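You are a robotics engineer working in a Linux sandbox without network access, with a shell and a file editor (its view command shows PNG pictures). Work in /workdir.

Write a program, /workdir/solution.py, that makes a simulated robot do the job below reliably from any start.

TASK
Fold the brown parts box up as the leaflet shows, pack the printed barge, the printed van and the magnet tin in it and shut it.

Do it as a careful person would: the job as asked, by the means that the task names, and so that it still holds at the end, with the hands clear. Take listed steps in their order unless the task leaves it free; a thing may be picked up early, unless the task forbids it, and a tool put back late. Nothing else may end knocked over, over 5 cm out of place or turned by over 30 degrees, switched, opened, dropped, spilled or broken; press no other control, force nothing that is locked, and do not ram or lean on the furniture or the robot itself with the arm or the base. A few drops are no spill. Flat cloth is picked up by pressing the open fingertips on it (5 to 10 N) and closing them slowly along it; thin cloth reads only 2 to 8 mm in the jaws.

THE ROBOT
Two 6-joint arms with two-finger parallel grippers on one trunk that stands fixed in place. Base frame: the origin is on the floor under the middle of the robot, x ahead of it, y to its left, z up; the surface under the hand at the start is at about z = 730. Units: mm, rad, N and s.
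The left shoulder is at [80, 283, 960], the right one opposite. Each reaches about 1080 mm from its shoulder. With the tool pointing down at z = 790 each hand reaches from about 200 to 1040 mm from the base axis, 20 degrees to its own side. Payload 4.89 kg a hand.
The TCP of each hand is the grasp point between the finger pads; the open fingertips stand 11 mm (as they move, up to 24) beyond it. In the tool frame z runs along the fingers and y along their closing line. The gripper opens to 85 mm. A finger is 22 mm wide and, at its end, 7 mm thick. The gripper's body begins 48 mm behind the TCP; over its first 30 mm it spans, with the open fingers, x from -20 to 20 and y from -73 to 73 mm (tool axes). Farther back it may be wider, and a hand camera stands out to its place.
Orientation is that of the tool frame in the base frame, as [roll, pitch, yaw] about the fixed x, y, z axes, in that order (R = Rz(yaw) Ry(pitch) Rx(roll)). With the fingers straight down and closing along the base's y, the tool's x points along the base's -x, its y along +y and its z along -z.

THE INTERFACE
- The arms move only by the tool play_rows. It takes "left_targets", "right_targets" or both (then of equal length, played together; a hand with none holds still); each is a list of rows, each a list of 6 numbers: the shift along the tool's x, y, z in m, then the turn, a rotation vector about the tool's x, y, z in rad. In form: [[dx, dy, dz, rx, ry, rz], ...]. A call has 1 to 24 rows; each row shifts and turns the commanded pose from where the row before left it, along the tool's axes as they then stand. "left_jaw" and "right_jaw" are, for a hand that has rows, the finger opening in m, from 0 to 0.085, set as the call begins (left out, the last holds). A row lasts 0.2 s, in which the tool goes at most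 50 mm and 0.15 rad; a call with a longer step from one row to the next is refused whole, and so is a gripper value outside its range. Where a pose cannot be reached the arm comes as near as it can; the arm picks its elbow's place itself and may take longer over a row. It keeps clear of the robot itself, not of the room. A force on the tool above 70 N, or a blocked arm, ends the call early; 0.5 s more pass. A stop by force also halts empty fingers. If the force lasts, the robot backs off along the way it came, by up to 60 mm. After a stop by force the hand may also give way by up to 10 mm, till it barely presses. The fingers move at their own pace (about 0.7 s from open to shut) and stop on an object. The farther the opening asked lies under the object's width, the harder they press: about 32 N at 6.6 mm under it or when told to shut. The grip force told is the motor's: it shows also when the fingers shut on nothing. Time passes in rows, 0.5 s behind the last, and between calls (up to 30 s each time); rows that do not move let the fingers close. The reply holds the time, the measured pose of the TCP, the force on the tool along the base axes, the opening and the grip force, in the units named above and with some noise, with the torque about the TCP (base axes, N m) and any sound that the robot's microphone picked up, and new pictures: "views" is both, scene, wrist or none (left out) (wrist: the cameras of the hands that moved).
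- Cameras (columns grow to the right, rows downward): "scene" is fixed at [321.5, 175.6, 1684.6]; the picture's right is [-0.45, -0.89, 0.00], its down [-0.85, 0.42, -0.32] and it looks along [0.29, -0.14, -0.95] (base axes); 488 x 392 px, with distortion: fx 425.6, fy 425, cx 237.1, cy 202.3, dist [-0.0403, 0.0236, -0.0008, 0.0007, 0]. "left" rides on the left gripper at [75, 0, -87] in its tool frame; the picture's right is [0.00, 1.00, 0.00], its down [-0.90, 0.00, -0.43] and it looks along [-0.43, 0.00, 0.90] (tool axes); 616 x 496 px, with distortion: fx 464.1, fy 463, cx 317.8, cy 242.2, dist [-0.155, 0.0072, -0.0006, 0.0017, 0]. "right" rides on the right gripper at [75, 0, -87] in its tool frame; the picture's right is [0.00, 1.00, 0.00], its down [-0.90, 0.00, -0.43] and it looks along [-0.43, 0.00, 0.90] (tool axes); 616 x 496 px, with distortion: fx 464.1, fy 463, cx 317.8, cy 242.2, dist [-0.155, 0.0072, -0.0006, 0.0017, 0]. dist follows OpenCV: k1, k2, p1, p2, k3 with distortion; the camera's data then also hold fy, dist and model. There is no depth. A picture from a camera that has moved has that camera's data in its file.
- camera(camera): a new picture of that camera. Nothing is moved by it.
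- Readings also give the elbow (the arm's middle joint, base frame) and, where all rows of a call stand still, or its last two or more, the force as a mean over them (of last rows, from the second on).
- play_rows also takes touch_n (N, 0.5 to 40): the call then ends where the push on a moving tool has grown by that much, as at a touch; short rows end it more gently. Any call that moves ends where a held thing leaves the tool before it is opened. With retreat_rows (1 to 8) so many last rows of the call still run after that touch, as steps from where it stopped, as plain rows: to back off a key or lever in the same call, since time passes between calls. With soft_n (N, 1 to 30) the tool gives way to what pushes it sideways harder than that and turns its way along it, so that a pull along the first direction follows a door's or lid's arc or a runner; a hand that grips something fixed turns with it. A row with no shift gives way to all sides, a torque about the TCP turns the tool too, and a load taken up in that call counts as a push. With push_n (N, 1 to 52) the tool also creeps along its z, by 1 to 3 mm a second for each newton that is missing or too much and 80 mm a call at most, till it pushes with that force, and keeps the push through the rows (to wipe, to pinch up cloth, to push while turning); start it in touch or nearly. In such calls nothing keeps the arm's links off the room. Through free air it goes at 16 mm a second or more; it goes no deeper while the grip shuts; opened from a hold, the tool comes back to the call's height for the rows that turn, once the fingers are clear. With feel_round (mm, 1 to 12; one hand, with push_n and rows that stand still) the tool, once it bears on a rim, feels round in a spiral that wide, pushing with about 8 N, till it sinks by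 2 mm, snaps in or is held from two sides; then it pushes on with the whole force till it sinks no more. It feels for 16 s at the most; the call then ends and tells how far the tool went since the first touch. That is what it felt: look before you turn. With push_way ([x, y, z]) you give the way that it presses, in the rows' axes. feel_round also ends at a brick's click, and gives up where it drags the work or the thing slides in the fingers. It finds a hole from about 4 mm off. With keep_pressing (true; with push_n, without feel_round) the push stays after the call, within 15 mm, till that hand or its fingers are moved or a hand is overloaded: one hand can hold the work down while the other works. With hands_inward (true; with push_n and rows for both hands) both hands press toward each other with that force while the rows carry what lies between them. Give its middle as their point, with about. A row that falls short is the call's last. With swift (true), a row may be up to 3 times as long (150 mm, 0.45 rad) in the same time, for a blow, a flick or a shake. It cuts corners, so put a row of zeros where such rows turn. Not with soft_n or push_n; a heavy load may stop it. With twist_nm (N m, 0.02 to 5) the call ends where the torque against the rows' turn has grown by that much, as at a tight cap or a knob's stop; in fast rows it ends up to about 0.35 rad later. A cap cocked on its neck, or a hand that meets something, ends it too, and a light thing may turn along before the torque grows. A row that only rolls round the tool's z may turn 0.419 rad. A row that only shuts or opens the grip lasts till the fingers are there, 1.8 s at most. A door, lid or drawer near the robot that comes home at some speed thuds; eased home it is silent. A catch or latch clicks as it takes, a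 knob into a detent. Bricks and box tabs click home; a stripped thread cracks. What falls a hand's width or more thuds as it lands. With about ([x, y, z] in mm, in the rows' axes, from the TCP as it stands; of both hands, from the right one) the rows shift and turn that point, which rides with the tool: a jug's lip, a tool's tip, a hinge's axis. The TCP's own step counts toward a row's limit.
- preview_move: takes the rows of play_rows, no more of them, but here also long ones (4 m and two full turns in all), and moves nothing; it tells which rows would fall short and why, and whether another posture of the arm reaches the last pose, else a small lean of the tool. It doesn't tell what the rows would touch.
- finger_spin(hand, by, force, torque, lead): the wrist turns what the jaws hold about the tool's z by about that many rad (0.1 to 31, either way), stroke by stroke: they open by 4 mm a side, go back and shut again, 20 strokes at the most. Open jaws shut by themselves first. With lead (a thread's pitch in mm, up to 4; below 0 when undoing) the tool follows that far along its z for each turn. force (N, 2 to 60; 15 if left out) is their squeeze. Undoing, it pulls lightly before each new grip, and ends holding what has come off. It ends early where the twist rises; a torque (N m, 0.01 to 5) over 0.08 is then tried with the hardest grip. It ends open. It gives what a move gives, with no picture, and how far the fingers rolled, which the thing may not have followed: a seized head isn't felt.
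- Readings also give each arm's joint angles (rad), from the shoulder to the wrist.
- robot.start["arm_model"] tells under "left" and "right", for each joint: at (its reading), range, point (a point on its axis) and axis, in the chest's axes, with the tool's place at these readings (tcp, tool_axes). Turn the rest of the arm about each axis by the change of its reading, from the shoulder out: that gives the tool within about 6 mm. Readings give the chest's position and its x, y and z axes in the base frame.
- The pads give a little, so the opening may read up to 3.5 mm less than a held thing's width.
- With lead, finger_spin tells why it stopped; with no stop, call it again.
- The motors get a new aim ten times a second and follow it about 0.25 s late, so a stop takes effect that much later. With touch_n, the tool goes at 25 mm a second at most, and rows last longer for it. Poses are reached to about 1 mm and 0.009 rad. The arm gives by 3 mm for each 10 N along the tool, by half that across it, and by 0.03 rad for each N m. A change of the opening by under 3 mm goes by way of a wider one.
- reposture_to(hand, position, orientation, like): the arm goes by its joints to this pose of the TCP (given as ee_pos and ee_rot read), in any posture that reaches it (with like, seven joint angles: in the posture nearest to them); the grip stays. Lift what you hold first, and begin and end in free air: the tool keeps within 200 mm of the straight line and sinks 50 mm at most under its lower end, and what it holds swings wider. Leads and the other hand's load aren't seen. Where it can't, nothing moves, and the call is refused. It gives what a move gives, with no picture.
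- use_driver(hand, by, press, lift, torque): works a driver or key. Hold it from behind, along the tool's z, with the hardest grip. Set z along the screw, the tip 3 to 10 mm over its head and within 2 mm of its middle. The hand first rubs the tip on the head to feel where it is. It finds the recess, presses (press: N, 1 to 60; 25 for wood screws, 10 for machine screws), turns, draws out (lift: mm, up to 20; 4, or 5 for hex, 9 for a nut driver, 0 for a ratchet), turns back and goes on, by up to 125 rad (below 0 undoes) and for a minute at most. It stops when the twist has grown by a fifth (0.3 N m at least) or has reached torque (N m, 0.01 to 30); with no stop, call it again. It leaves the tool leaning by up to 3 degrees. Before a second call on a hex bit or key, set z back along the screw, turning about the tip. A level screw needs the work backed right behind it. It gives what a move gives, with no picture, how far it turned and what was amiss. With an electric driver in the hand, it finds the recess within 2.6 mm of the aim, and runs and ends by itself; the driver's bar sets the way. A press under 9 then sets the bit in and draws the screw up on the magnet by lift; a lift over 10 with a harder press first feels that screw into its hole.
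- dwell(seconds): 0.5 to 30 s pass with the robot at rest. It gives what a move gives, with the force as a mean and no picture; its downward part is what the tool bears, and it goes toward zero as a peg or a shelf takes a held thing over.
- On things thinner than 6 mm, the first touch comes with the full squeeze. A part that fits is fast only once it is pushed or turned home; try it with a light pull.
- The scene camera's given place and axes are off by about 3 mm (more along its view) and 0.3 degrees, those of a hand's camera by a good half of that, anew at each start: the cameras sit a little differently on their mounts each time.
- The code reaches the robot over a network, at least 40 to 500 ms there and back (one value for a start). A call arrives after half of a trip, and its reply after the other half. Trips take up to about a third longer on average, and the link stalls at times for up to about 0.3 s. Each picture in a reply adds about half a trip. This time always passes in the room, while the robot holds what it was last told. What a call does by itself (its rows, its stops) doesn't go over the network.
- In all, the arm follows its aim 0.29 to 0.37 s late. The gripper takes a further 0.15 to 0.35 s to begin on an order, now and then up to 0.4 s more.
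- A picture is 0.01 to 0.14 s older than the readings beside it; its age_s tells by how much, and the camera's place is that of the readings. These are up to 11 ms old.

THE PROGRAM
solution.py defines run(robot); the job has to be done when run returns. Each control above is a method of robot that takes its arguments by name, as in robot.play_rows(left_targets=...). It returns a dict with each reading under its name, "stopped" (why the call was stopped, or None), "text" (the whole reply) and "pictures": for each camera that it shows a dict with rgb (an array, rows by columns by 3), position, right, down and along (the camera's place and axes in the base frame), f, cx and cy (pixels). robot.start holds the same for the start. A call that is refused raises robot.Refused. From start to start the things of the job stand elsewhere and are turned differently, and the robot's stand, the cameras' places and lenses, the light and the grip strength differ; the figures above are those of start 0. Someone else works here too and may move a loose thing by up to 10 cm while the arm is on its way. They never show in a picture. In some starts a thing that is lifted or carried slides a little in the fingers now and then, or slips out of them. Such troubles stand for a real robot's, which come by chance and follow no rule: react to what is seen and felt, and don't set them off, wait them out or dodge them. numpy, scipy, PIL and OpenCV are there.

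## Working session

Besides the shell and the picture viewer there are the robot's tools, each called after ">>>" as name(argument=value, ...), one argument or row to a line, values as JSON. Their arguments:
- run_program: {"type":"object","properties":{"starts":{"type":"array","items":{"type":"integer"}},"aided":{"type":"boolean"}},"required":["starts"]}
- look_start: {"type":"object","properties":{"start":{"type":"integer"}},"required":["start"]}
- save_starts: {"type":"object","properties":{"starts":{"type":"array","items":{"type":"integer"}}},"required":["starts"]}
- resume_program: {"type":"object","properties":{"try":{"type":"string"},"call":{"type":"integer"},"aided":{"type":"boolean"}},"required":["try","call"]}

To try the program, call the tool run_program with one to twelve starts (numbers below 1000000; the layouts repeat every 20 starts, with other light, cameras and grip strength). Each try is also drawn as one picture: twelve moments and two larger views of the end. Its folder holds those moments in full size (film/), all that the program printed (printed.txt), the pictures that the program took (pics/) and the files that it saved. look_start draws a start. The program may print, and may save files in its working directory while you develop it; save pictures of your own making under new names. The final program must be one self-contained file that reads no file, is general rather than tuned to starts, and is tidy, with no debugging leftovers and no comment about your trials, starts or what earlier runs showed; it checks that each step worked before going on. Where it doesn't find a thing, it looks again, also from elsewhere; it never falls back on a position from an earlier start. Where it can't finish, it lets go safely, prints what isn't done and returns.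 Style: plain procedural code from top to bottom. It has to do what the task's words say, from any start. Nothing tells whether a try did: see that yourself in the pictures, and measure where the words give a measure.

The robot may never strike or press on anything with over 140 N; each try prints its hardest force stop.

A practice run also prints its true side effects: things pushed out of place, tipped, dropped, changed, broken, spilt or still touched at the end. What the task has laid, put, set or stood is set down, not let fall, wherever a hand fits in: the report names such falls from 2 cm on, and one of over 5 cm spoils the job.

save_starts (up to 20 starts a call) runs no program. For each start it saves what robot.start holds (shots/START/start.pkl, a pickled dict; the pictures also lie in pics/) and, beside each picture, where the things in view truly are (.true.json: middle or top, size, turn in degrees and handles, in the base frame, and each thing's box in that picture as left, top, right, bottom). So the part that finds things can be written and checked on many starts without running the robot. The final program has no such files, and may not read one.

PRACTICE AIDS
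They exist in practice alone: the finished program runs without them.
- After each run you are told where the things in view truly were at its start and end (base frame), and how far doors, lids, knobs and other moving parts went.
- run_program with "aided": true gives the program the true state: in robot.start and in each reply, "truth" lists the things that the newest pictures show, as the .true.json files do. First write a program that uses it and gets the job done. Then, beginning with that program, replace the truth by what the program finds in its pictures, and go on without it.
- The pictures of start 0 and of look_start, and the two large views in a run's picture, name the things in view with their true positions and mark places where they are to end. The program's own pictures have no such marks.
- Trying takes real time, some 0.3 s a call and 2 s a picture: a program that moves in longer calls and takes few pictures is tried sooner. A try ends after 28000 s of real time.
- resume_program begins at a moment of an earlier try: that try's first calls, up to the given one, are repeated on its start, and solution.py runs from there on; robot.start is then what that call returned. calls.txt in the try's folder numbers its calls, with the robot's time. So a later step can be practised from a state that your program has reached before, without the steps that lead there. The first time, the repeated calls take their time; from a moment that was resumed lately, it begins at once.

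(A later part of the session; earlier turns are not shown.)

```bash
cd /workdir && ls && wc -l src/*.py
```

```text
__pycache__
dev
pics
runs
shots
solution.py
src
start0
tmp
   69 src/dev.py
  145 src/p1_base.py
   73 src/p2_arm.py
  156 src/p3_vision.py
   92 src/p4_map.py
  156 src/p5_paths.py
  133 src/p6_plan.py
  356 src/p7_motion.py
  431 src/p8_steps.py
   91 src/p9_run.py
 1702 total
```

```bash
cd /workdir && cat src/p1_base.py src/p2*.py src/p3*.py
```

```text
"""Fold the parts box, pack the barge, the van and the tin in it, and shut it.

Lengths are in mm, forces in N and angles in degrees.  A pose is a 4 x 4 matrix.  The box
frame lies on the table under the middle of the box's floor, x to its right, y toward its lid.
"""
from itertools import product
from types import SimpleNamespace

import cv2
import numpy as np
from scipy.spatial import cKDTree
from scipy.spatial.transform import Rotation

HANDS = {'left': 1, 'right': -1}
OTHER = {'left': 'right', 'right': 'left'}
UP = np.array([0.0, 0.0, 1.0])
FRONT, BACK = (0, -1), (0, 1)
CARD = 3.0
TRIES = 5
MAP_MIDDLE, MAP_HALF = (600, -100), 800
CELL = 0.4  # map cells to the mm

# Each item: its length, width and height, then its middle and the heading of its length in the
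# box, and whether the jaws close along its length.
ITEMS = {
    'van': ((48, 24, 19), (27, -16), 0, False),
    'barge': ((86, 31, 18), (-40, 4), 90, False),
    'tin': ((54, 40, 17), (27, 26), 0, True),
}


def both_halves(points):
    """An outline that is symmetric in x, from its right half."""
    return points + [(-x, y) for x, y in points[::-1]]


# Each panel of the flat blank: its parent, a point of its crease, the way out from it, its outline.
PANELS = {
    'floor': (None, None, None, both_halves([(81.5, -61.5), (81.5, 61.5)])),
    'front wall': ('floor', (0, -61.5), FRONT, both_halves([(83, -106.5), (83, -61.5)])),
    'wall top': ('front wall', (0, -106.5), FRONT, both_halves([(78.5, -113.2), (78.5, -106.5)])),
    'inner wall': ('wall top', (0, -113.2), FRONT, both_halves(
        [(27, -156), (27, -159), (62, -159), (62, -156), (76, -156), (76, -113.2)])),
    'back wall': ('floor', (0, 61.5), BACK, both_halves([(83, 61.5), (83, 106.5)])),
    'lid': ('back wall', (0, 106.5), BACK, both_halves([(77, 106.5), (77, 219.6)])),
    'flap': ('lid', (0, 219.6), BACK, both_halves([(72, 219.6), (72, 240), (60, 257)])),
}
for _name, _sign in (('right', 1), ('left', -1)):
    for _panel, _parent, (_x, _y), (_dx, _dy), _outline in (
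        ('side', 'floor', (81.5, 0), (1, 0), [(81.5, -58.5), (126.5, -58.5), (126.5, 58.5), (81.5, 58.5)]),
        ('front ear', _name + ' side', (104, -58.5), FRONT,
         [(84.5, -58.5), (84.5, -116), (115, -116), (124.5, -96), (124.5, -58.5)]),
        ('back ear', _name + ' side', (104, 58.5), BACK,
         [(84.5, 58.5), (84.5, 110.5), (115, 110.5), (124.5, 91), (124.5, 58.5)]),
        ('wing', 'lid', (77, 176), (1, 0),
         [(77, 113), (93, 119), (102, 131), (114.5, 153), (114.5, 199), (77, 213)]),
    ):
        PANELS[f'{_name} {_panel}'] = (
            _parent, (_sign * _x, _y), (_sign * _dx, _dy), [(_sign * x, y) for x, y in _outline])

state = SimpleNamespace()


class Trouble(Exception):
    """A step could not be done."""


# ------------------------------------------------------------------------------------ geometry

def unit(vector):
    vector = np.asarray(vector, float)
    return vector / np.linalg.norm(vector, axis=-1, keepdims=True)


def heading(angle):
    return np.array([np.cos(np.radians(angle)), np.sin(np.radians(angle))])


def bearing(vector):
    return np.degrees(np.arctan2(vector[1], vector[0]))


def wrapped(angle, period=360):
    return (angle + period / 2) % period - period / 2


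def level(xy, z=0.0):
    return np.array([xy[0], xy[1], z], float)


def pose(position, axes):
    matrix = np.eye(4)
    matrix[:3, :3], matrix[:3, 3] = axes, position
    return matrix


def shifted(poses, offset):
    return pose(offset, np.eye(3)) @ poses


def raised(poses, height):
    return shifted(poses, UP * height)


def backed(poses, distance):
    return poses @ pose(-UP * distance, np.eye(3))


def carried(frame, points):
    return np.asarray(points, float) @ frame[:3, :3].T + frame[:3, 3]


def table_frame(place):
    """The frame on the table at a place (x, y, heading)."""
    cos, sin = heading(place[2])
    return pose(level(place, state.table), [[cos, -sin, 0], [sin, cos, 0], [0, 0, 1]])


def tool_axes(out, lean=0.0):
    """Fingers down, the camera toward `out`, and the wrist leaning that way."""
    out = unit(level(out))
    cos, sin = heading(lean)
    x, z = out * cos - UP * sin, -out * sin - UP * cos
    return np.column_stack([x, np.cross(z, x), z])


def tip_depth(opening):
    """How far the fingertips stand beyond the TCP."""
    return np.sqrt(57.15 ** 2 - (opening / 2 - 4.9) ** 2) - 32.05


def box_faces(folds):
    """Both faces of every panel in the box frame, for the given crease angles."""
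    frames, faces = {}, {}
    for name, (parent, crease, out, outline) in PANELS.items():
        frames[name] = frames.get(parent, np.eye(4))
        if folds.get(name):
            turn = cv2.Rodrigues(np.array([out[1], -out[0], 0]) * np.radians(folds[name]))[0]
            pivot = level(crease, CARD / 2)
            frames[name] = frames[name] @ pose(pivot - turn @ pivot, turn)
        corners = [(x, y, z) for z in (0, CARD) for x, y in outline]
        faces[name] = carried(frames[name], corners).reshape(2, -1, 3)
    return faces


# ----------------------------------------------------------------------------------- arm model

def arm_joints(hand, poses):
    """The arm's joint points for each tool pose, and how many mm it is from the end of its reach."""
    side = HANDS[hand]
    base = np.array([60.0, 420.0 * side, 960.0])
    along = poses[:, :3, 2]
    wrist = poses[:, :3, 3] - 242 * along
    offset = wrist - base
    radius = np.hypot(offset[:, 0], offset[:, 1])
    pan = np.arctan2(offset[:, 1], offset[:, 0]) + side * np.arcsin(np.minimum(134 / radius, 1))
    ahead = np.column_stack([np.cos(pan), np.sin(pan), 0 * pan])
    inward = side * np.cross(ahead, UP)
    link = side * unit(np.cross(inward, along))
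    bend = wrist - 100 * link
    forward, upward = ((bend - base) * ahead).sum(1), bend[:, 2] - base[2]
    span = np.hypot(forward, upward)
    rise = np.arctan2(upward, forward) + np.arccos(
        np.clip((425 ** 2 + span ** 2 - 392 ** 2) / (850 * span), -1, 1))
    elbow = base + 425 * (ahead * np.cos(rise)[:, None] + UP * np.sin(rise)[:, None])
    spin = np.degrees(np.arctan2((link * poses[:, :3, 1]).sum(1), -(link * poses[:, :3, 0]).sum(1)))
    spare = np.min([800 - span, span - 140, radius - 190, 4 * (172 - abs(spin))], axis=0)
    return SimpleNamespace(base=base, inward=inward, elbow=elbow, bend=bend, wrist=wrist, link=link,
                           spin=spin, spare=spare)


def arm_spheres(hand, poses, opening=0.0):
    """Spheres that cover the gripper closely and the arm's links with some room to spare."""
    finger = opening / 2
    gripper = [(0, 0, -60, 34), (0, 0, -100, 40), (0, 0, -140, 42), (78, 0, -94, 28), (-38, 0, -99, 24)]
    for side in (1, -1):
        gripper += [(0, side * (finger + 3), tip_depth(opening) - 11, 12), (0, side * (finger + 5), -8, 14),
                    (0, side * (14 + 0.9 * finger), -28, 19), (0, side * (42 + finger / 5), -58, 22)]
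    gripper = np.array(gripper, float)
    centres = [np.einsum('nij,kj->nki', poses[:, :3, :3], gripper[:, :3]) + poses[:, None, :3, 3]]
    radii = [gripper[:, 3]]
    arm = arm_joints(hand, poses)
    along, inward = poses[:, :3, 2], arm.inward
    for start, end, count, radius in (
        (arm.wrist + 55 * along, arm.wrist - 20 * along, 3, 52),
        (arm.wrist - 50 * arm.link, arm.bend - 10 * arm.link, 2, 52),
        (arm.bend - 45 * inward, arm.bend - 145 * inward, 3, 52),
        (arm.bend - 127 * inward, arm.elbow + 7 * inward, 8, 52),
        (arm.elbow + 20 * inward, arm.elbow + 150 * inward, 3, 70),
        (arm.elbow + 138 * inward, arm.base + 138 * inward, 6, 68),
    ):
        centres.append(np.linspace(start, end, count, axis=1))
        radii.append(np.full(count, radius))
    return np.concatenate(centres, 1), np.concatenate(radii), arm.spare


def clearance(hand, poses, opening=0.0, obstacles=(), other=None):
    """For each pose, the arm's least distance from its limits, the obstacles and the other arm."""
    centres, radii, least = arm_spheres(hand, np.reshape(poses, (-1, 4, 4)), opening)
    beyond_bar = np.maximum(centres[..., [0, 2]] - [160, 800], 0)
    least = np.minimum(least, (np.linalg.norm(beyond_bar, axis=-1) - radii).min(1))
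    for tree in obstacles:
        least = np.minimum(least, (tree.query(centres, distance_upper_bound=130)[0] - radii).min(1) - 4)
    if other is not None:
        gaps = np.linalg.norm(centres[:, :, None] - other[0][0], axis=-1) - radii[:, None] - other[1]
        least = np.minimum(least, gaps.min((1, 2)))
    return least


def measured(hand):
    turn = Rotation.from_euler('xyz', state.reading[hand + '_ee_rot'])
    return pose(state.reading[hand + '_ee_pos'], turn.as_matrix())


def spheres_now(hand):
    return arm_spheres(hand, measured(hand)[None], np.clip(state.reading[hand + '_opening'], 0, 85))


# -------------------------------------------------------------------------------------- vision

def top_view(picture, middle, half, scale, height=0.0):
    """The picture laid on a level plane: a square of the table with `scale` pixels a mm."""
    camera = np.array(picture['position'], float)
    axes = np.array([picture['right'], picture['down'], picture['along']], float)
    lens = np.array([[picture['f'], 0, picture['cx']], [0, picture['fy'], picture['cy']], [0, 0, 1]])
    size = int(2 * half * scale)
    corner = np.array(middle[:2], float) - half
    plane = state.table + height
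    to_ray = axes @ np.column_stack([[1 / scale, 0, 0], [0, 1 / scale, 0], level(corner, plane) - camera])
    columns, rows = np.meshgrid(np.arange(size), np.arange(size))
    rays = np.dstack([columns, rows, np.ones_like(rows)]) @ to_ray.T
    u, v = cv2.initUndistortRectifyMap(lens, np.array(picture['dist'], float), np.linalg.inv(to_ray),
                                       np.eye(3), (size, size), cv2.CV_32FC1)
    rgb = np.asarray(picture['rgb'], np.float32)
    seen = (np.hypot(rays[..., 0], rays[..., 1]) < 1.15 * rays[..., 2]) & (u > 2) & (v > 2)
    seen &= (u < rgb.shape[1] - 3) & (v < rgb.shape[0] - 3)
    rays = unit(rays).astype(np.float32)
    for centre, radius in picture['arms']:
        toward = (axes @ (centre - camera)).astype(np.float32)
        if toward[2] > radius:
            seen &= rays @ toward < np.sqrt(toward @ toward - radius ** 2)
    logs = np.log(cv2.remap(cv2.GaussianBlur(rgb, (0, 0), 0.7), u, v, cv2.INTER_LINEAR) + 4)
    return SimpleNamespace(camera=camera, corner=corner, scale=scale, plane=plane, seen=seen,
                           light=logs.mean(2), tint=logs[..., :2] - logs[..., 1:])


def view_pixels(view, points):
    """Where points in space show in a top view."""
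    stretch = (view.camera[2] - view.plane) / np.maximum(view.camera[2] - points[..., 2:], 20)
    return (view.camera[:2] + (points[..., :2] - view.camera[:2]) * stretch - view.corner) * view.scale


def disc(radius):
    size = 2 * int(round(radius)) + 1
    return cv2.getStructuringElement(cv2.MORPH_ELLIPSE, (size, size))


def distance_from(mask):
    return cv2.distanceTransform(np.uint8(~mask), cv2.DIST_L2, 5)


def grown(mask, radius):
    return distance_from(mask) <= radius if radius >= 0 else distance_from(~mask) > -radius


def closed(mask, radius):
    return grown(grown(mask, radius), -radius)


def opened(mask, radius):
    return grown(grown(mask, -radius), radius)


def hull(mask):
    filled = np.zeros(mask.shape, np.uint8)
    if mask.any():
        cv2.fillConvexPoly(filled, cv2.convexHull(cv2.findNonZero(np.uint8(mask))), 1)
    return filled > 0


def silhouette(view, place, folds):
    mask = np.zeros(view.seen.shape, np.uint8)
    frame = table_frame(place)
    for faces in box_faces(folds).values():
        for face in view_pixels(view, carried(frame, faces)):
            cv2.fillPoly(mask, [np.int32(np.round(face * 16))], 1, cv2.LINE_8, 4)
    return mask.astype(bool)


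def search_box(picture, middle, half):
    """Rough places of the box: the best match of its outline, either way round."""
    view = top_view(picture, middle, half + 290, 0.25)
    warmth = view.tint.sum(2)
    warmth = np.clip(warmth - np.percentile(warmth[view.seen], 25), 0.15, 0.5)
    warmth[~view.seen] = 0.3
    expected = middle if state.box is None else state.box
    stencil = SimpleNamespace(**vars(view))
    stencil.corner, stencil.seen = np.array(expected[:2]) - 290, np.zeros((145, 145), bool)
    matches = []
    for angle in range(0, 360, 5):
        inside = silhouette(stencil, (*expected[:2], angle), state.folds)
        rim, ring = inside & ~grown(inside, -7), grown(inside, 5) & ~inside
        template = 0.7 * rim / rim.sum() + 0.3 * inside / inside.sum() - ring / ring.sum()
        _, score, _, at = cv2.minMaxLoc(cv2.matchTemplate(warmth, np.float32(template), cv2.TM_CCORR))
        matches.append((score, *(view.corner + 290 + np.array(at) / view.scale), angle))
    best = max(matches)
    turned = max(match for match in matches if abs(wrapped(match[3] - best[3])) > 150)
    return np.array(best[1:]), np.array(turned[1:])


def colours(view, inside):
    """The tints of the card and of the table round it, and the table's brightness."""
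    core = grown(inside, -6 * view.scale) & view.seen
    ring = grown(inside, 45 * view.scale) & ~grown(inside, 8 * view.scale) & view.seen
    if min(core.sum(), ring.sum()) < 2000 * view.scale ** 2:
        return None
    warmth = view.tint.sum(2)
    ring &= warmth <= np.percentile(warmth[ring], 70)
    return SimpleNamespace(card=np.median(view.tint[core], 0), table=np.median(view.tint[ring], 0),
                           light=np.median(view.light[ring]))


def card_evidence(view, colour):
    """+1 where the view shows card, -1 where it shows the table, 0 where it shows neither.

    Beyond the table's edge nothing counts, for the floor has the card's colour.
    """
    contrast = colour.card - colour.table
    relative = view.tint - colour.table
    share = relative @ contrast / (contrast @ contrast)
    aside = abs(relative @ unit([-contrast[1], contrast[0]]))
    known = view.seen & (aside < 0.15) & (view.light > colour.light - 1.3)
    table = opened(known & (share < 0.3) & (view.light > colour.light - 0.45), 7 * view.scale)
    return np.float32(np.clip(3 * (share - 0.5), -1, 1) * (known & hull(table)))


def fit_box(picture, place, folds, loose=()):
    """Fit the box's place and the `loose` creases to its silhouette; tell how well its edge agrees."""
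    near = picture['position'][2] < state.table + 700
    view = top_view(picture, carried(table_frame(place), (0, 50, 0)), 270, 1.0 if near else 0.6)
    colour = colours(view, silhouette(view, place, folds))
    if colour is None or (colour.card - colour.table).sum() < 0.2:
        return SimpleNamespace(place=place, folds=folds, agreement=0.0)
    evidence = card_evidence(view, colour)

    def outline(values):
        return silhouette(view, values[:3], {**folds, **dict(zip(loose, values[3:]))})

    values = np.array([*place, *(folds.get(name, 0) for name in loose)], float)
    strides = np.diag([1, 1, 0.35] + [2.5] * len(loose))
    strides[2, :2] = heading(place[2]) * 0.3
    best = evidence[outline(values)].sum()
    for size in (6, 3, 1.5, 0.7, 0.3):
        unchanged = best
        for angles in product(range(0, 106, 15), repeat=len(loose)) if size == 3 else ():
            trial = np.r_[values[:3], angles]
            score = evidence[outline(trial)].sum()
            if score > best and score > unchanged + 150:
                values, best = trial, score
        improved = True
        while improved:
            improved = False
            for stride in np.vstack([strides, -strides]) * size:
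                score = evidence[outline(values + stride)].sum()
                if score > best + (2 if stride[:3].any() else 12) * size:
                    values, best, improved = values + stride, score, True
    inside = outline(values)
    within = evidence[grown(inside, -1 * view.scale) & ~grown(inside, -5 * view.scale)]
    beyond = evidence[grown(inside, 5 * view.scale) & ~grown(inside, 1 * view.scale)]
    agreement = (within.sum() - beyond.sum()) / (abs(within).sum() + abs(beyond).sum() + 200)
    return SimpleNamespace(place=values[:3], folds={**folds, **dict(zip(loose, values[3:]))},
                           agreement=agreement, colour=colour)
```

```bash
cd /workdir && cat src/p4*.py src/p5*.py src/p6*.py
```

```text
def part_with(mask, seed, least):
    """The connected parts of a mask that share at least so many cells with the seed."""
    _, labels = cv2.connectedComponents(np.uint8(mask), connectivity=4)
    return mask & np.isin(labels, np.flatnonzero(np.bincount(labels[seed], minlength=1) >= least))


def slope(view, blur):
    """The change of brightness for each mm."""
    return np.hypot(*np.gradient(cv2.GaussianBlur(view.light, (0, 0), blur * view.scale))) * view.scale


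def add_to_map(picture):
    """Note where this picture shows bare table, the green mat and printed leaflets."""
    colour = state.colours[picture['name']]
    view = top_view(picture, MAP_MIDDLE, MAP_HALF, CELL)
    box = silhouette(view, state.box, state.folds)
    tint, light, change = view.tint - colour.table, view.light - colour.light, slope(view, 2.5)
    plain = view.seen & (abs(tint).max(2) < 0.11) & (light > -0.6) & (change < 0.004)
    seed = grown(box, 30 * CELL) | grown(state.bare, -40 * CELL)
    bare = grown(part_with(grown(plain, -3 * CELL), seed, 300 * CELL ** 2), 6 * CELL)
    pale = view.seen & (abs(tint).max(2) < 0.2) & (light > -0.35) & ~bare
    printed = (change > 0.012) & grown(opened(pale, 8 * CELL), 8 * CELL) & ~grown(box, 15 * CELL)
    leaflet = opened(closed(printed, 45 * CELL) & ~opened(bare, 10 * CELL), 48 * CELL)
    state.bare |= bare
    state.covered |= grown(box, 8 * CELL)
    state.leaflets |= grown(leaflet, 20 * CELL) & ~bare & ~box
    state.mat |= opened(view.seen & (tint[..., 0] < -0.25) & (tint[..., 1] > 0), 8 * CELL)


def finish_map():
    """Work out where the table bears the box, and a cloud of points over all that stands on it."""
    mat = closed(state.mat, 120 * CELL)
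    taken = mat | (state.leaflets & ~state.bare)
    support = closed(state.bare | state.covered, 50 * CELL) & hull(state.bare) & ~taken
    state.support = part_with(opened(support, 25 * CELL), state.covered, 1)
    state.room = distance_from(~state.support) / CELL
    state.gap = distance_from(taken) / CELL
    beyond = distance_from(part_with(opened(support, 110 * CELL), state.covered, 1)) / CELL
    height = np.where(grown(mat, -15 * CELL), np.where(beyond < 230, 40, 200), 0.0)
    height = np.where(state.leaflets & ~state.bare & (beyond < 330), np.minimum(1.4 * beyond, 270), height)
    rows, columns = np.nonzero(height[::4, ::4] > 0)
    xy = np.column_stack([columns, rows]) * 4 / CELL + np.subtract(MAP_MIDDLE, MAP_HALF)
    state.scenery = cKDTree(np.column_stack([xy, state.table + height[::4, ::4][rows, columns]]))


def on_map(layer, points):
    cells = np.round((np.asarray(points)[..., :2] - np.subtract(MAP_MIDDLE, MAP_HALF)) * CELL).astype(int)
    cells = np.clip(cells, 0, len(layer) - 1)
    return layer[cells[..., 1], cells[..., 0]]


def item_evidence(view, colour):
    """For each item, how much each pixel looks like it, from 0 to 1.

    The van is pink, the tin blue with a white label, and the barge a bluer grey than the table.
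    """
    tint, light, mm = view.tint - colour.table, view.light - colour.light, view.scale
    red, yellow = tint[..., 0], tint[..., 1]
    lit = view.seen & (light > -1.5)
    pink = lit & (red > 0.2) & (yellow < 0.4 * red)
    blue = opened(lit & (red + yellow < -0.19) & (yellow < -0.09), 1.5 * mm)
    grey = lit & (abs(tint).max(2) < 0.14)
    label = grey & (light - cv2.morphologyEx(light, cv2.MORPH_OPEN, disc(20 * mm)) > 0.3)
    tin = closed(blue | (opened(label, 8 * mm) & grown(blue, 28 * mm)), 16 * mm)
    cold = np.clip(-cv2.GaussianBlur(red + yellow, (0, 0), 1.0 * mm) / 0.065, -0.5, 1.3)
    return {'van': pink, 'tin': tin, 'barge': cold * (grey & (light > -0.8) & ~grown(tin, 8 * mm))}


def find_items(picture, names, middle, half, scale, least):
    """The places of those of these items that the picture shows on the table."""
    view = top_view(picture, middle, half, scale, height=11)
    reach = int(65 * scale)
    xs, ys = np.meshgrid(*[np.arange(-reach, reach + 1) / scale] * 2)
    cells = np.dstack(np.meshgrid(*[np.arange(len(view.seen))] * 2)) / scale + view.corner
    possible = on_map(grown(state.support, 40 * CELL), cells) & view.seen
    found, evidence = {}, item_evidence(view, state.colours[picture['name']])
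    for name in names:
        length, width, _ = ITEMS[name][0]
        matches = []
        for angle in range(0, 180, 3):
            cos, sin = heading(angle)
            outside = np.maximum(abs(xs * cos + ys * sin) - length / 2, abs(ys * cos - xs * sin) - width / 2)
            inside = np.clip(0.5 - outside / 4, 0, 1)
            ring = np.clip(1 - abs(outside - 11) / 9, 0, 1)
            scores = cv2.filter2D(np.float32(evidence[name]), -1, inside / inside.sum() - ring / ring.sum())
            _, score, _, at = cv2.minMaxLoc(scores * possible)
            matches.append((score, *(view.corner + np.array(at) / scale), angle))
        if max(matches)[0] > least:
            found[name] = np.array(max(matches)[1:])
    return found


# ------------------------------------------------------------------- tool paths in the box frame

FLOOR_EDGE = 61.5
WALL = 45.0
LID = 114.6
TAB = 36


def fingers(crease, out, point, lean=0.0, corner=-1):
    """Shut fingers, narrow side to the box, with the tip's inner (-1) or outer (+1) corner at a
    point given as (outward, upward) from a crease."""
    axes = tool_axes(out, lean)
    where = level(crease, CARD / 2) + level(out) * point[0] + UP * point[1]
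    return pose(where - axes @ (10 * corner, 0, 23), axes)


def at_front(point, lean, corner=-1):
    return fingers((0, -FLOOR_EDGE), FRONT, point, lean, corner)


def at_back(point, lean, corner=-1):
    return fingers((0, FLOOR_EDGE), BACK, point, lean, corner)


def behind(angle, distance):
    """Where the tip's corner is when it bears on the outer face of a panel raised to this angle."""
    return distance * heading(angle) - 2.5 * heading(angle + 90)


def on_lid(wall, lid, distance):
    return WALL * heading(wall) + behind(wall + lid, distance)


def sweep_path(crease, out, length, top, lean=20, depth=11):
    """Get under a panel that stands off the table, and fold it over to `top`."""
    path = []
    for angle in np.linspace(15, top, int((top - 15) / 7) + 2):
        tilt = max(0, min(np.interp(angle, [25, 60], [lean - 10, lean]), 174 - angle))
        if angle < 90 - tilt:
            point = (length * heading(angle) - 1.5 * heading(angle + 90)
                     - depth * heading(90 - tilt) + heading(-tilt))
        else:
            point = behind(angle, length - depth)
        lowest = 20 * np.sin(np.radians(tilt)) + 3.5
        if angle < 57 and point[1] < lowest:
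            point = point + (lowest - point[1]) * np.array([np.tan(np.radians(tilt)), 1])
        path.append(fingers(crease, out, point, tilt))
    return np.array([shifted(path[0], level(out) * 8)] + path)


def ear_path(side, end):
    """Swing an ear of a raised side inward, far enough that it springs back to square."""
    crease = np.array([side * 84.5, end * 58.5, 16])
    tip = np.array([(a * x, b * y, 0) for x, y in ((11, 6.5), (7, 12)) for a in (1, -1) for b in (1, -1)])
    path = []
    for angle in np.linspace(-60, 162, 25):
        axes = tool_axes((side, 0), np.interp(angle, [90, 150], [10, -2]))
        cos, sin = heading(angle)
        along, normal = np.array([-side * sin, end * cos, 0]), np.array([-side * cos, -end * sin, 0])
        where = crease + 38 * along - normal * (1.5 + (tip @ axes.T @ normal).max())
        path.append(pose(where - 24 * axes[:, 2], axes))


def inner_wall_path(way, creased=False):
    """Carry the front wall up by its inner wall, roll that over the ears, and push it down inside.

    The wall stays short of square until the ears have drawn the sides upright.  Once it is creased
    the wall stands half up, and is pushed by its own face instead.
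    """
    if creased:
        path = [at_front(point, 0) for point in ((62, 24), (42, 27), (20, 36), (2, 40), (-1, 47), (-8, 51), (-26, 50))]
    else:
        path = [at_front(point, lean) for point, lean in (
            ((101, 11), 10), ((93, 11), 10), ((87, 22), 10), ((77, 37), 10), ((60, 56), 10), ((39, 71), 10),
            ((17, 78), 8), ((-7, 75), 4), ((-27, 63), 0), ((-34, 53), 0))]
    path += [at_front(point, 0, 1) for point in ((-15, 46), (-15, 40), (-20, 34), (-23, 27), (-20, 17), (-16, 8))]
    return shifted(np.array(path), (TAB * way, 0, 0))


def at_tab(point, way, lean=0):
    return shifted(at_front(point, lean, 1), (TAB * way, 0, 0))


def astride_tab(way):
    return pose((TAB * way, -58.3, 7 + tip_depth(10)), tool_axes((way, 0)))


def holding(tip, out, lean=30):
    axes = tool_axes(out, lean)
    return pose(np.array(tip, float) - 24 * axes[:, 2], axes)


def wall_top_holds(way):
    """Ways to press on the top of the front wall, leaning away from the hand that holds its tab."""
    return np.array([holding((-52 * way, -58, 66), heading(90 + 90 * way + turn), lean)
                     for lean in (40, 25) for turn in (0, 25, -25, 45, -45)])


def holds_at(point, away):
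    """Ways to pin the flat card at a point, leaning more or less away from the other hand."""
    return np.array([holding(level(point, CARD + 11), heading(bearing(away) + turn))
                     for turn in (0, 30, -30, 60, -60)])


WALL_HOLD = holding((0, -52.5, 62), FRONT, 45)
RAISE_BACK_WALL = np.array(
    [*sweep_path((0, FLOOR_EDGE + WALL), BACK, LID, 66, lean=38, depth=14)]
    + [at_back(on_lid(*place), lean) for place, lean in (
        ((0, 70, 50), 38), ((0, 72, 20), 40), ((5, 65, 20), 40), ((20, 52, 24), 38), ((40, 45, 30), 34),
        ((60, 42, 36), 30), ((80, 42, 43), 30), ((92, 44, 50), 30))])
LEAVE_BACK_WALL = np.array([at_back(on_lid(*place), 30) for place in ((70, 35, 40), (45, 25, 35), (30, 20, 30))])
BRING_LID = np.array(
    [at_back(on_lid(*place), 30) for place in (
        (35, 30, 25), (45, 35, 25), (55, 42, 25), (65, 48, 25), (75, 52, 25), (86, 54, 27), (89, 56, 40),
        (89, 57, 62))])
TUCK_FLAP = np.array([at_front((-FLOOR_EDGE - y, z - CARD / 2), 6)
                      for y, z in ((-85, 84), (-72, 82), (-66, 75), (-58, 64), (-49, 53))])
LEAVE_FLAP = np.array([at_front((18, 58), 6), at_front((38, 88), 30)])
LOWER_LID = np.array([at_back(on_lid(89, lid, 42), 30, 1) for lid in (63, 69, 75, 81)])
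PRESS_LID = np.array([at_back(on_lid(89, lid, distance), 30, 1) for lid, distance in ((87, 44), (92, 50))])


def step(out, holds, footing, *ways):
    """What the planner needs to know of a step: the way out, the holder's choices, the points where
    the worker needs the table, and for each way to do it the worker's paths."""
    return SimpleNamespace(out=out, holds=holds, footing=footing,
                           ways=[np.concatenate([[*path[::3], path[-1]] for path in paths]) for paths in ways])


def side_step(side):
    crease, out = (81.5 * side, 0), (side, 0)
    paths = [[fingers(crease, out, (WALL + 6, 0))], sweep_path(crease, out, WALL, 160),
             ear_path(side, -1), ear_path(side, 1), [raised(ear_path(side, end)[0], 55) for end in (-1, 1)]]
    return step(out, holds_at((-18 * side, 0), (-side, 0)), [(145 * side, 0)], paths)


def wing_step(side):
    crease, out = (77 * side, 176), (side, 0)
    paths = [[fingers(crease, out, (43.5, 0))], sweep_path(crease, out, 37.5, 170, depth=9)]
    return step(out, holds_at((-14 * side, 162), (-side, 0)), [(133 * side, 176)], paths)


STEPS = {
    'right side': side_step(1),
    'left side': side_step(-1),
    'front': step(FRONT, holds_at((0, 30), BACK), [(TAB, -173), (-TAB, -173)],
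                  *[[[at_tab((123, 0), way)], inner_wall_path(way), [astride_tab(way)]] for way in (1, -1)]),
    'right wing': wing_step(1),
    'left wing': wing_step(-1),
    'flap': step(BACK, holds_at((0, 145), FRONT), [(0, 275)], [[at_back((202, 0), 0)], [at_back((176, 34), 0)]]),
    'lid': step(BACK, WALL_HOLD[None], [(0, 275)],
                [[at_back((205, 5), 0)], [backed(RAISE_BACK_WALL[0], 30)], RAISE_BACK_WALL, BRING_LID, PRESS_LID]),
}


# ------------------------------------------------------------------------------------ planning

def face_points(corners, spacing):
    """Points spread over a flat convex face."""
    rim = np.concatenate([np.linspace(a, b, int(np.linalg.norm(b - a) / spacing) + 2)
                          for a, b in zip(corners, np.roll(corners, 1, 0))])
    middle = corners.mean(0)
    rings = int(np.linalg.norm(corners - middle, axis=1).max() / spacing) + 2
    return np.linspace(rim, middle[None], rings).reshape(-1, 3)


def box_points(folds, spacing=14):
    return np.concatenate([face_points(faces[1], spacing) for faces in box_faces(folds).values()])


def item_points(name, place):
    length, width, height = ITEMS[name][0]
    corners = np.array([(1, 1, 2), (1, -1, 2), (-1, -1, 2), (-1, 1, 2)]) * (length, width, height) / 2
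    return carried(table_frame(place), face_points(corners, 10))


def wall_top_hold(hand, way, frame):
    """The hand's best pose to press on the front wall while the other holds a tab, and its room."""
    holds = wall_top_holds(way)
    room = np.min([clearance(hand, frame @ poses, 0, [state.scenery], arm_spheres(OTHER[hand], (frame @ other)[None]))
                   for poses, other in ((raised(holds, -14), at_tab((-9, 2), way)), (backed(holds, 50), at_tab((-9, 2), way)),
                                        (raised(holds, -14), raised(astride_tab(way), 35)))], axis=0)
    best = np.argmax(np.minimum(room, 12))
    return holds[best], room[best]


def cast(name, place):
    """The best worker, hold and way for a step with the box at this place, and the room they leave."""
    task, frame = STEPS[name], table_frame(place)
    options = []
    for worker in HANDS:
        holder = OTHER[worker]
        holding_room = clearance(holder, frame @ task.holds, 0, [state.scenery])
        for way, poses in zip((1, -1), task.ways):
            working_room = clearance(worker, frame @ poses, 0, [state.scenery]).min()
            if name == 'front' and working_room > -20:
                working_room = min(working_room, wall_top_hold(holder, way, frame)[1])
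            for index, hold in enumerate(frame @ task.holds):
                room = min(working_room, holding_room[index])
                if room > -20:
                    room = min(room, clearance(worker, frame @ poses, other=arm_spheres(holder, hold[None])).min())
                options.append((min(room, 25) - 0.5 * index, room, worker, index, way))
    _, room, worker, index, way = max(options)
    return SimpleNamespace(room=room, worker=worker, holder=OTHER[worker], hold=task.holds[index], way=way)


def slide_path(place):
    """The places that the box passes on its way to this one, turning about the blank's middle."""
    ends = np.array([state.box, place])
    ends[:, :2] += [49 * heading(end[2] + 90) for end in ends]
    path = np.linspace(*ends, 9)
    path[:, :2] -= [49 * heading(between[2] + 90) for between in path]
    return path


def slide_holds(place):
    """Where the hands press to slide the box there: one hand will do unless it has to turn."""
    frames = np.array([table_frame(between) for between in slide_path(place)])
    on_floor = [holding((0, -15, CARD + 2), heading(angle), 12) for angle in (-90, -45, -135, 0, 180)]
    on_lid_ = [holding((0, y, CARD + 2), heading(angle), 12) for y in (190, 135) for angle in (90, 45, 135, 0, 180)]
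    for hand in sorted(HANDS, key=lambda hand: -HANDS[hand] * state.box[1]):
        for hold in on_floor:
            if clearance(hand, frames @ hold, 0, [state.scenery]).min() < 3:
                continue
            if place[2] == state.box[2]:
                return {hand: hold}
            for second in on_lid_:
                borne = on_map(state.room, (frames @ second)[:, :3, 3]).min() > 10
                if borne and all(
                        clearance(OTHER[hand], frame @ second, 0, [state.scenery],
                                  arm_spheres(hand, (frame @ hold)[None]))[0] > 3 for frame in frames[::2]):
                    return {hand: hold, OTHER[hand]: second}
    return None


def keep_out(names, place):
    """Where no item may lie while the box is brought to this place and these steps are done there."""
    low = []
    for name in names:
        centres, radii, _ = arm_spheres('left', np.concatenate(STEPS[name].ways))
        low.append(centres[centres[..., 2] - radii < 24])
    points = [carried(table_frame(place), np.concatenate(low))]
    if np.any(place != state.box):
        card = box_points(state.folds)
        points += [carried(table_frame(between), card) for between in slide_path(place)]
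    return cKDTree(np.concatenate(points)[:, :2])


def in_the_way(zone, name, place, margin=20):
    return zone.query(item_points(name, place)[:, :2])[0].min() < margin


def best_place(names):
    """The place, as near as may be, where the table and the arms allow these steps."""
    outline = np.concatenate([faces[0] for faces in box_faces(state.folds).values()])
    footing = np.array([level(point) for name in names for point in STEPS[name].footing]
                       + [(x, y, 0) for x in (-75, 75) for y in (-55, 55)])
    shifts = np.mgrid[-300:301:15, -300:301:15].reshape(2, -1).T
    travel = np.linalg.norm(shifts, axis=1)
    options = []
    for turn in (0, 20, -20, 40, -40, 60, -60, 80, -80):
        frame = table_frame(state.box + (0, 0, turn))
        room = on_map(state.room, shifts[:, None] + carried(frame, footing)[:, :2]).min(1)
        gap = on_map(state.gap, shifts[:, None] + carried(frame, outline)[:, :2]).min(1)
        cost = (0.2 * travel + 20 * ((travel > 0) | (turn != 0)) + 25 * (turn != 0) + 0.5 * abs(turn)
                + 4 * np.maximum(12 - room, 0) + 4 * np.maximum(12 - gap, 0))
        options += [(cost[i], *shifts[i], turn) for i in np.flatnonzero((room > 0) & (gap > 0))]
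    least, best = np.inf, None
    for cost, *change in sorted(options)[:1500]:
        if cost >= least:
            break
        place = state.box + change
        gaps = [on_map(state.gap, carried(table_frame(between), outline)).min() for between in slide_path(place)]
        cost += np.inf if min(gaps) < min(gaps[0], 5) else 0
        for name in names[::-1]:
            if cost < least:
                room = cast(name, place).room
                cost += np.inf if room < 0 else 6 * max(7 - room, 0)
        if cost < least:
            zone = keep_out(names, place)
            cost += 30 * sum(in_the_way(zone, *item) for item in state.items.items())
        if cost < least and (not any(change) or slide_holds(place)):
            least, best = cost, place
    if best is None:
        raise Trouble('there is no room on the table to go on')
    return best
```

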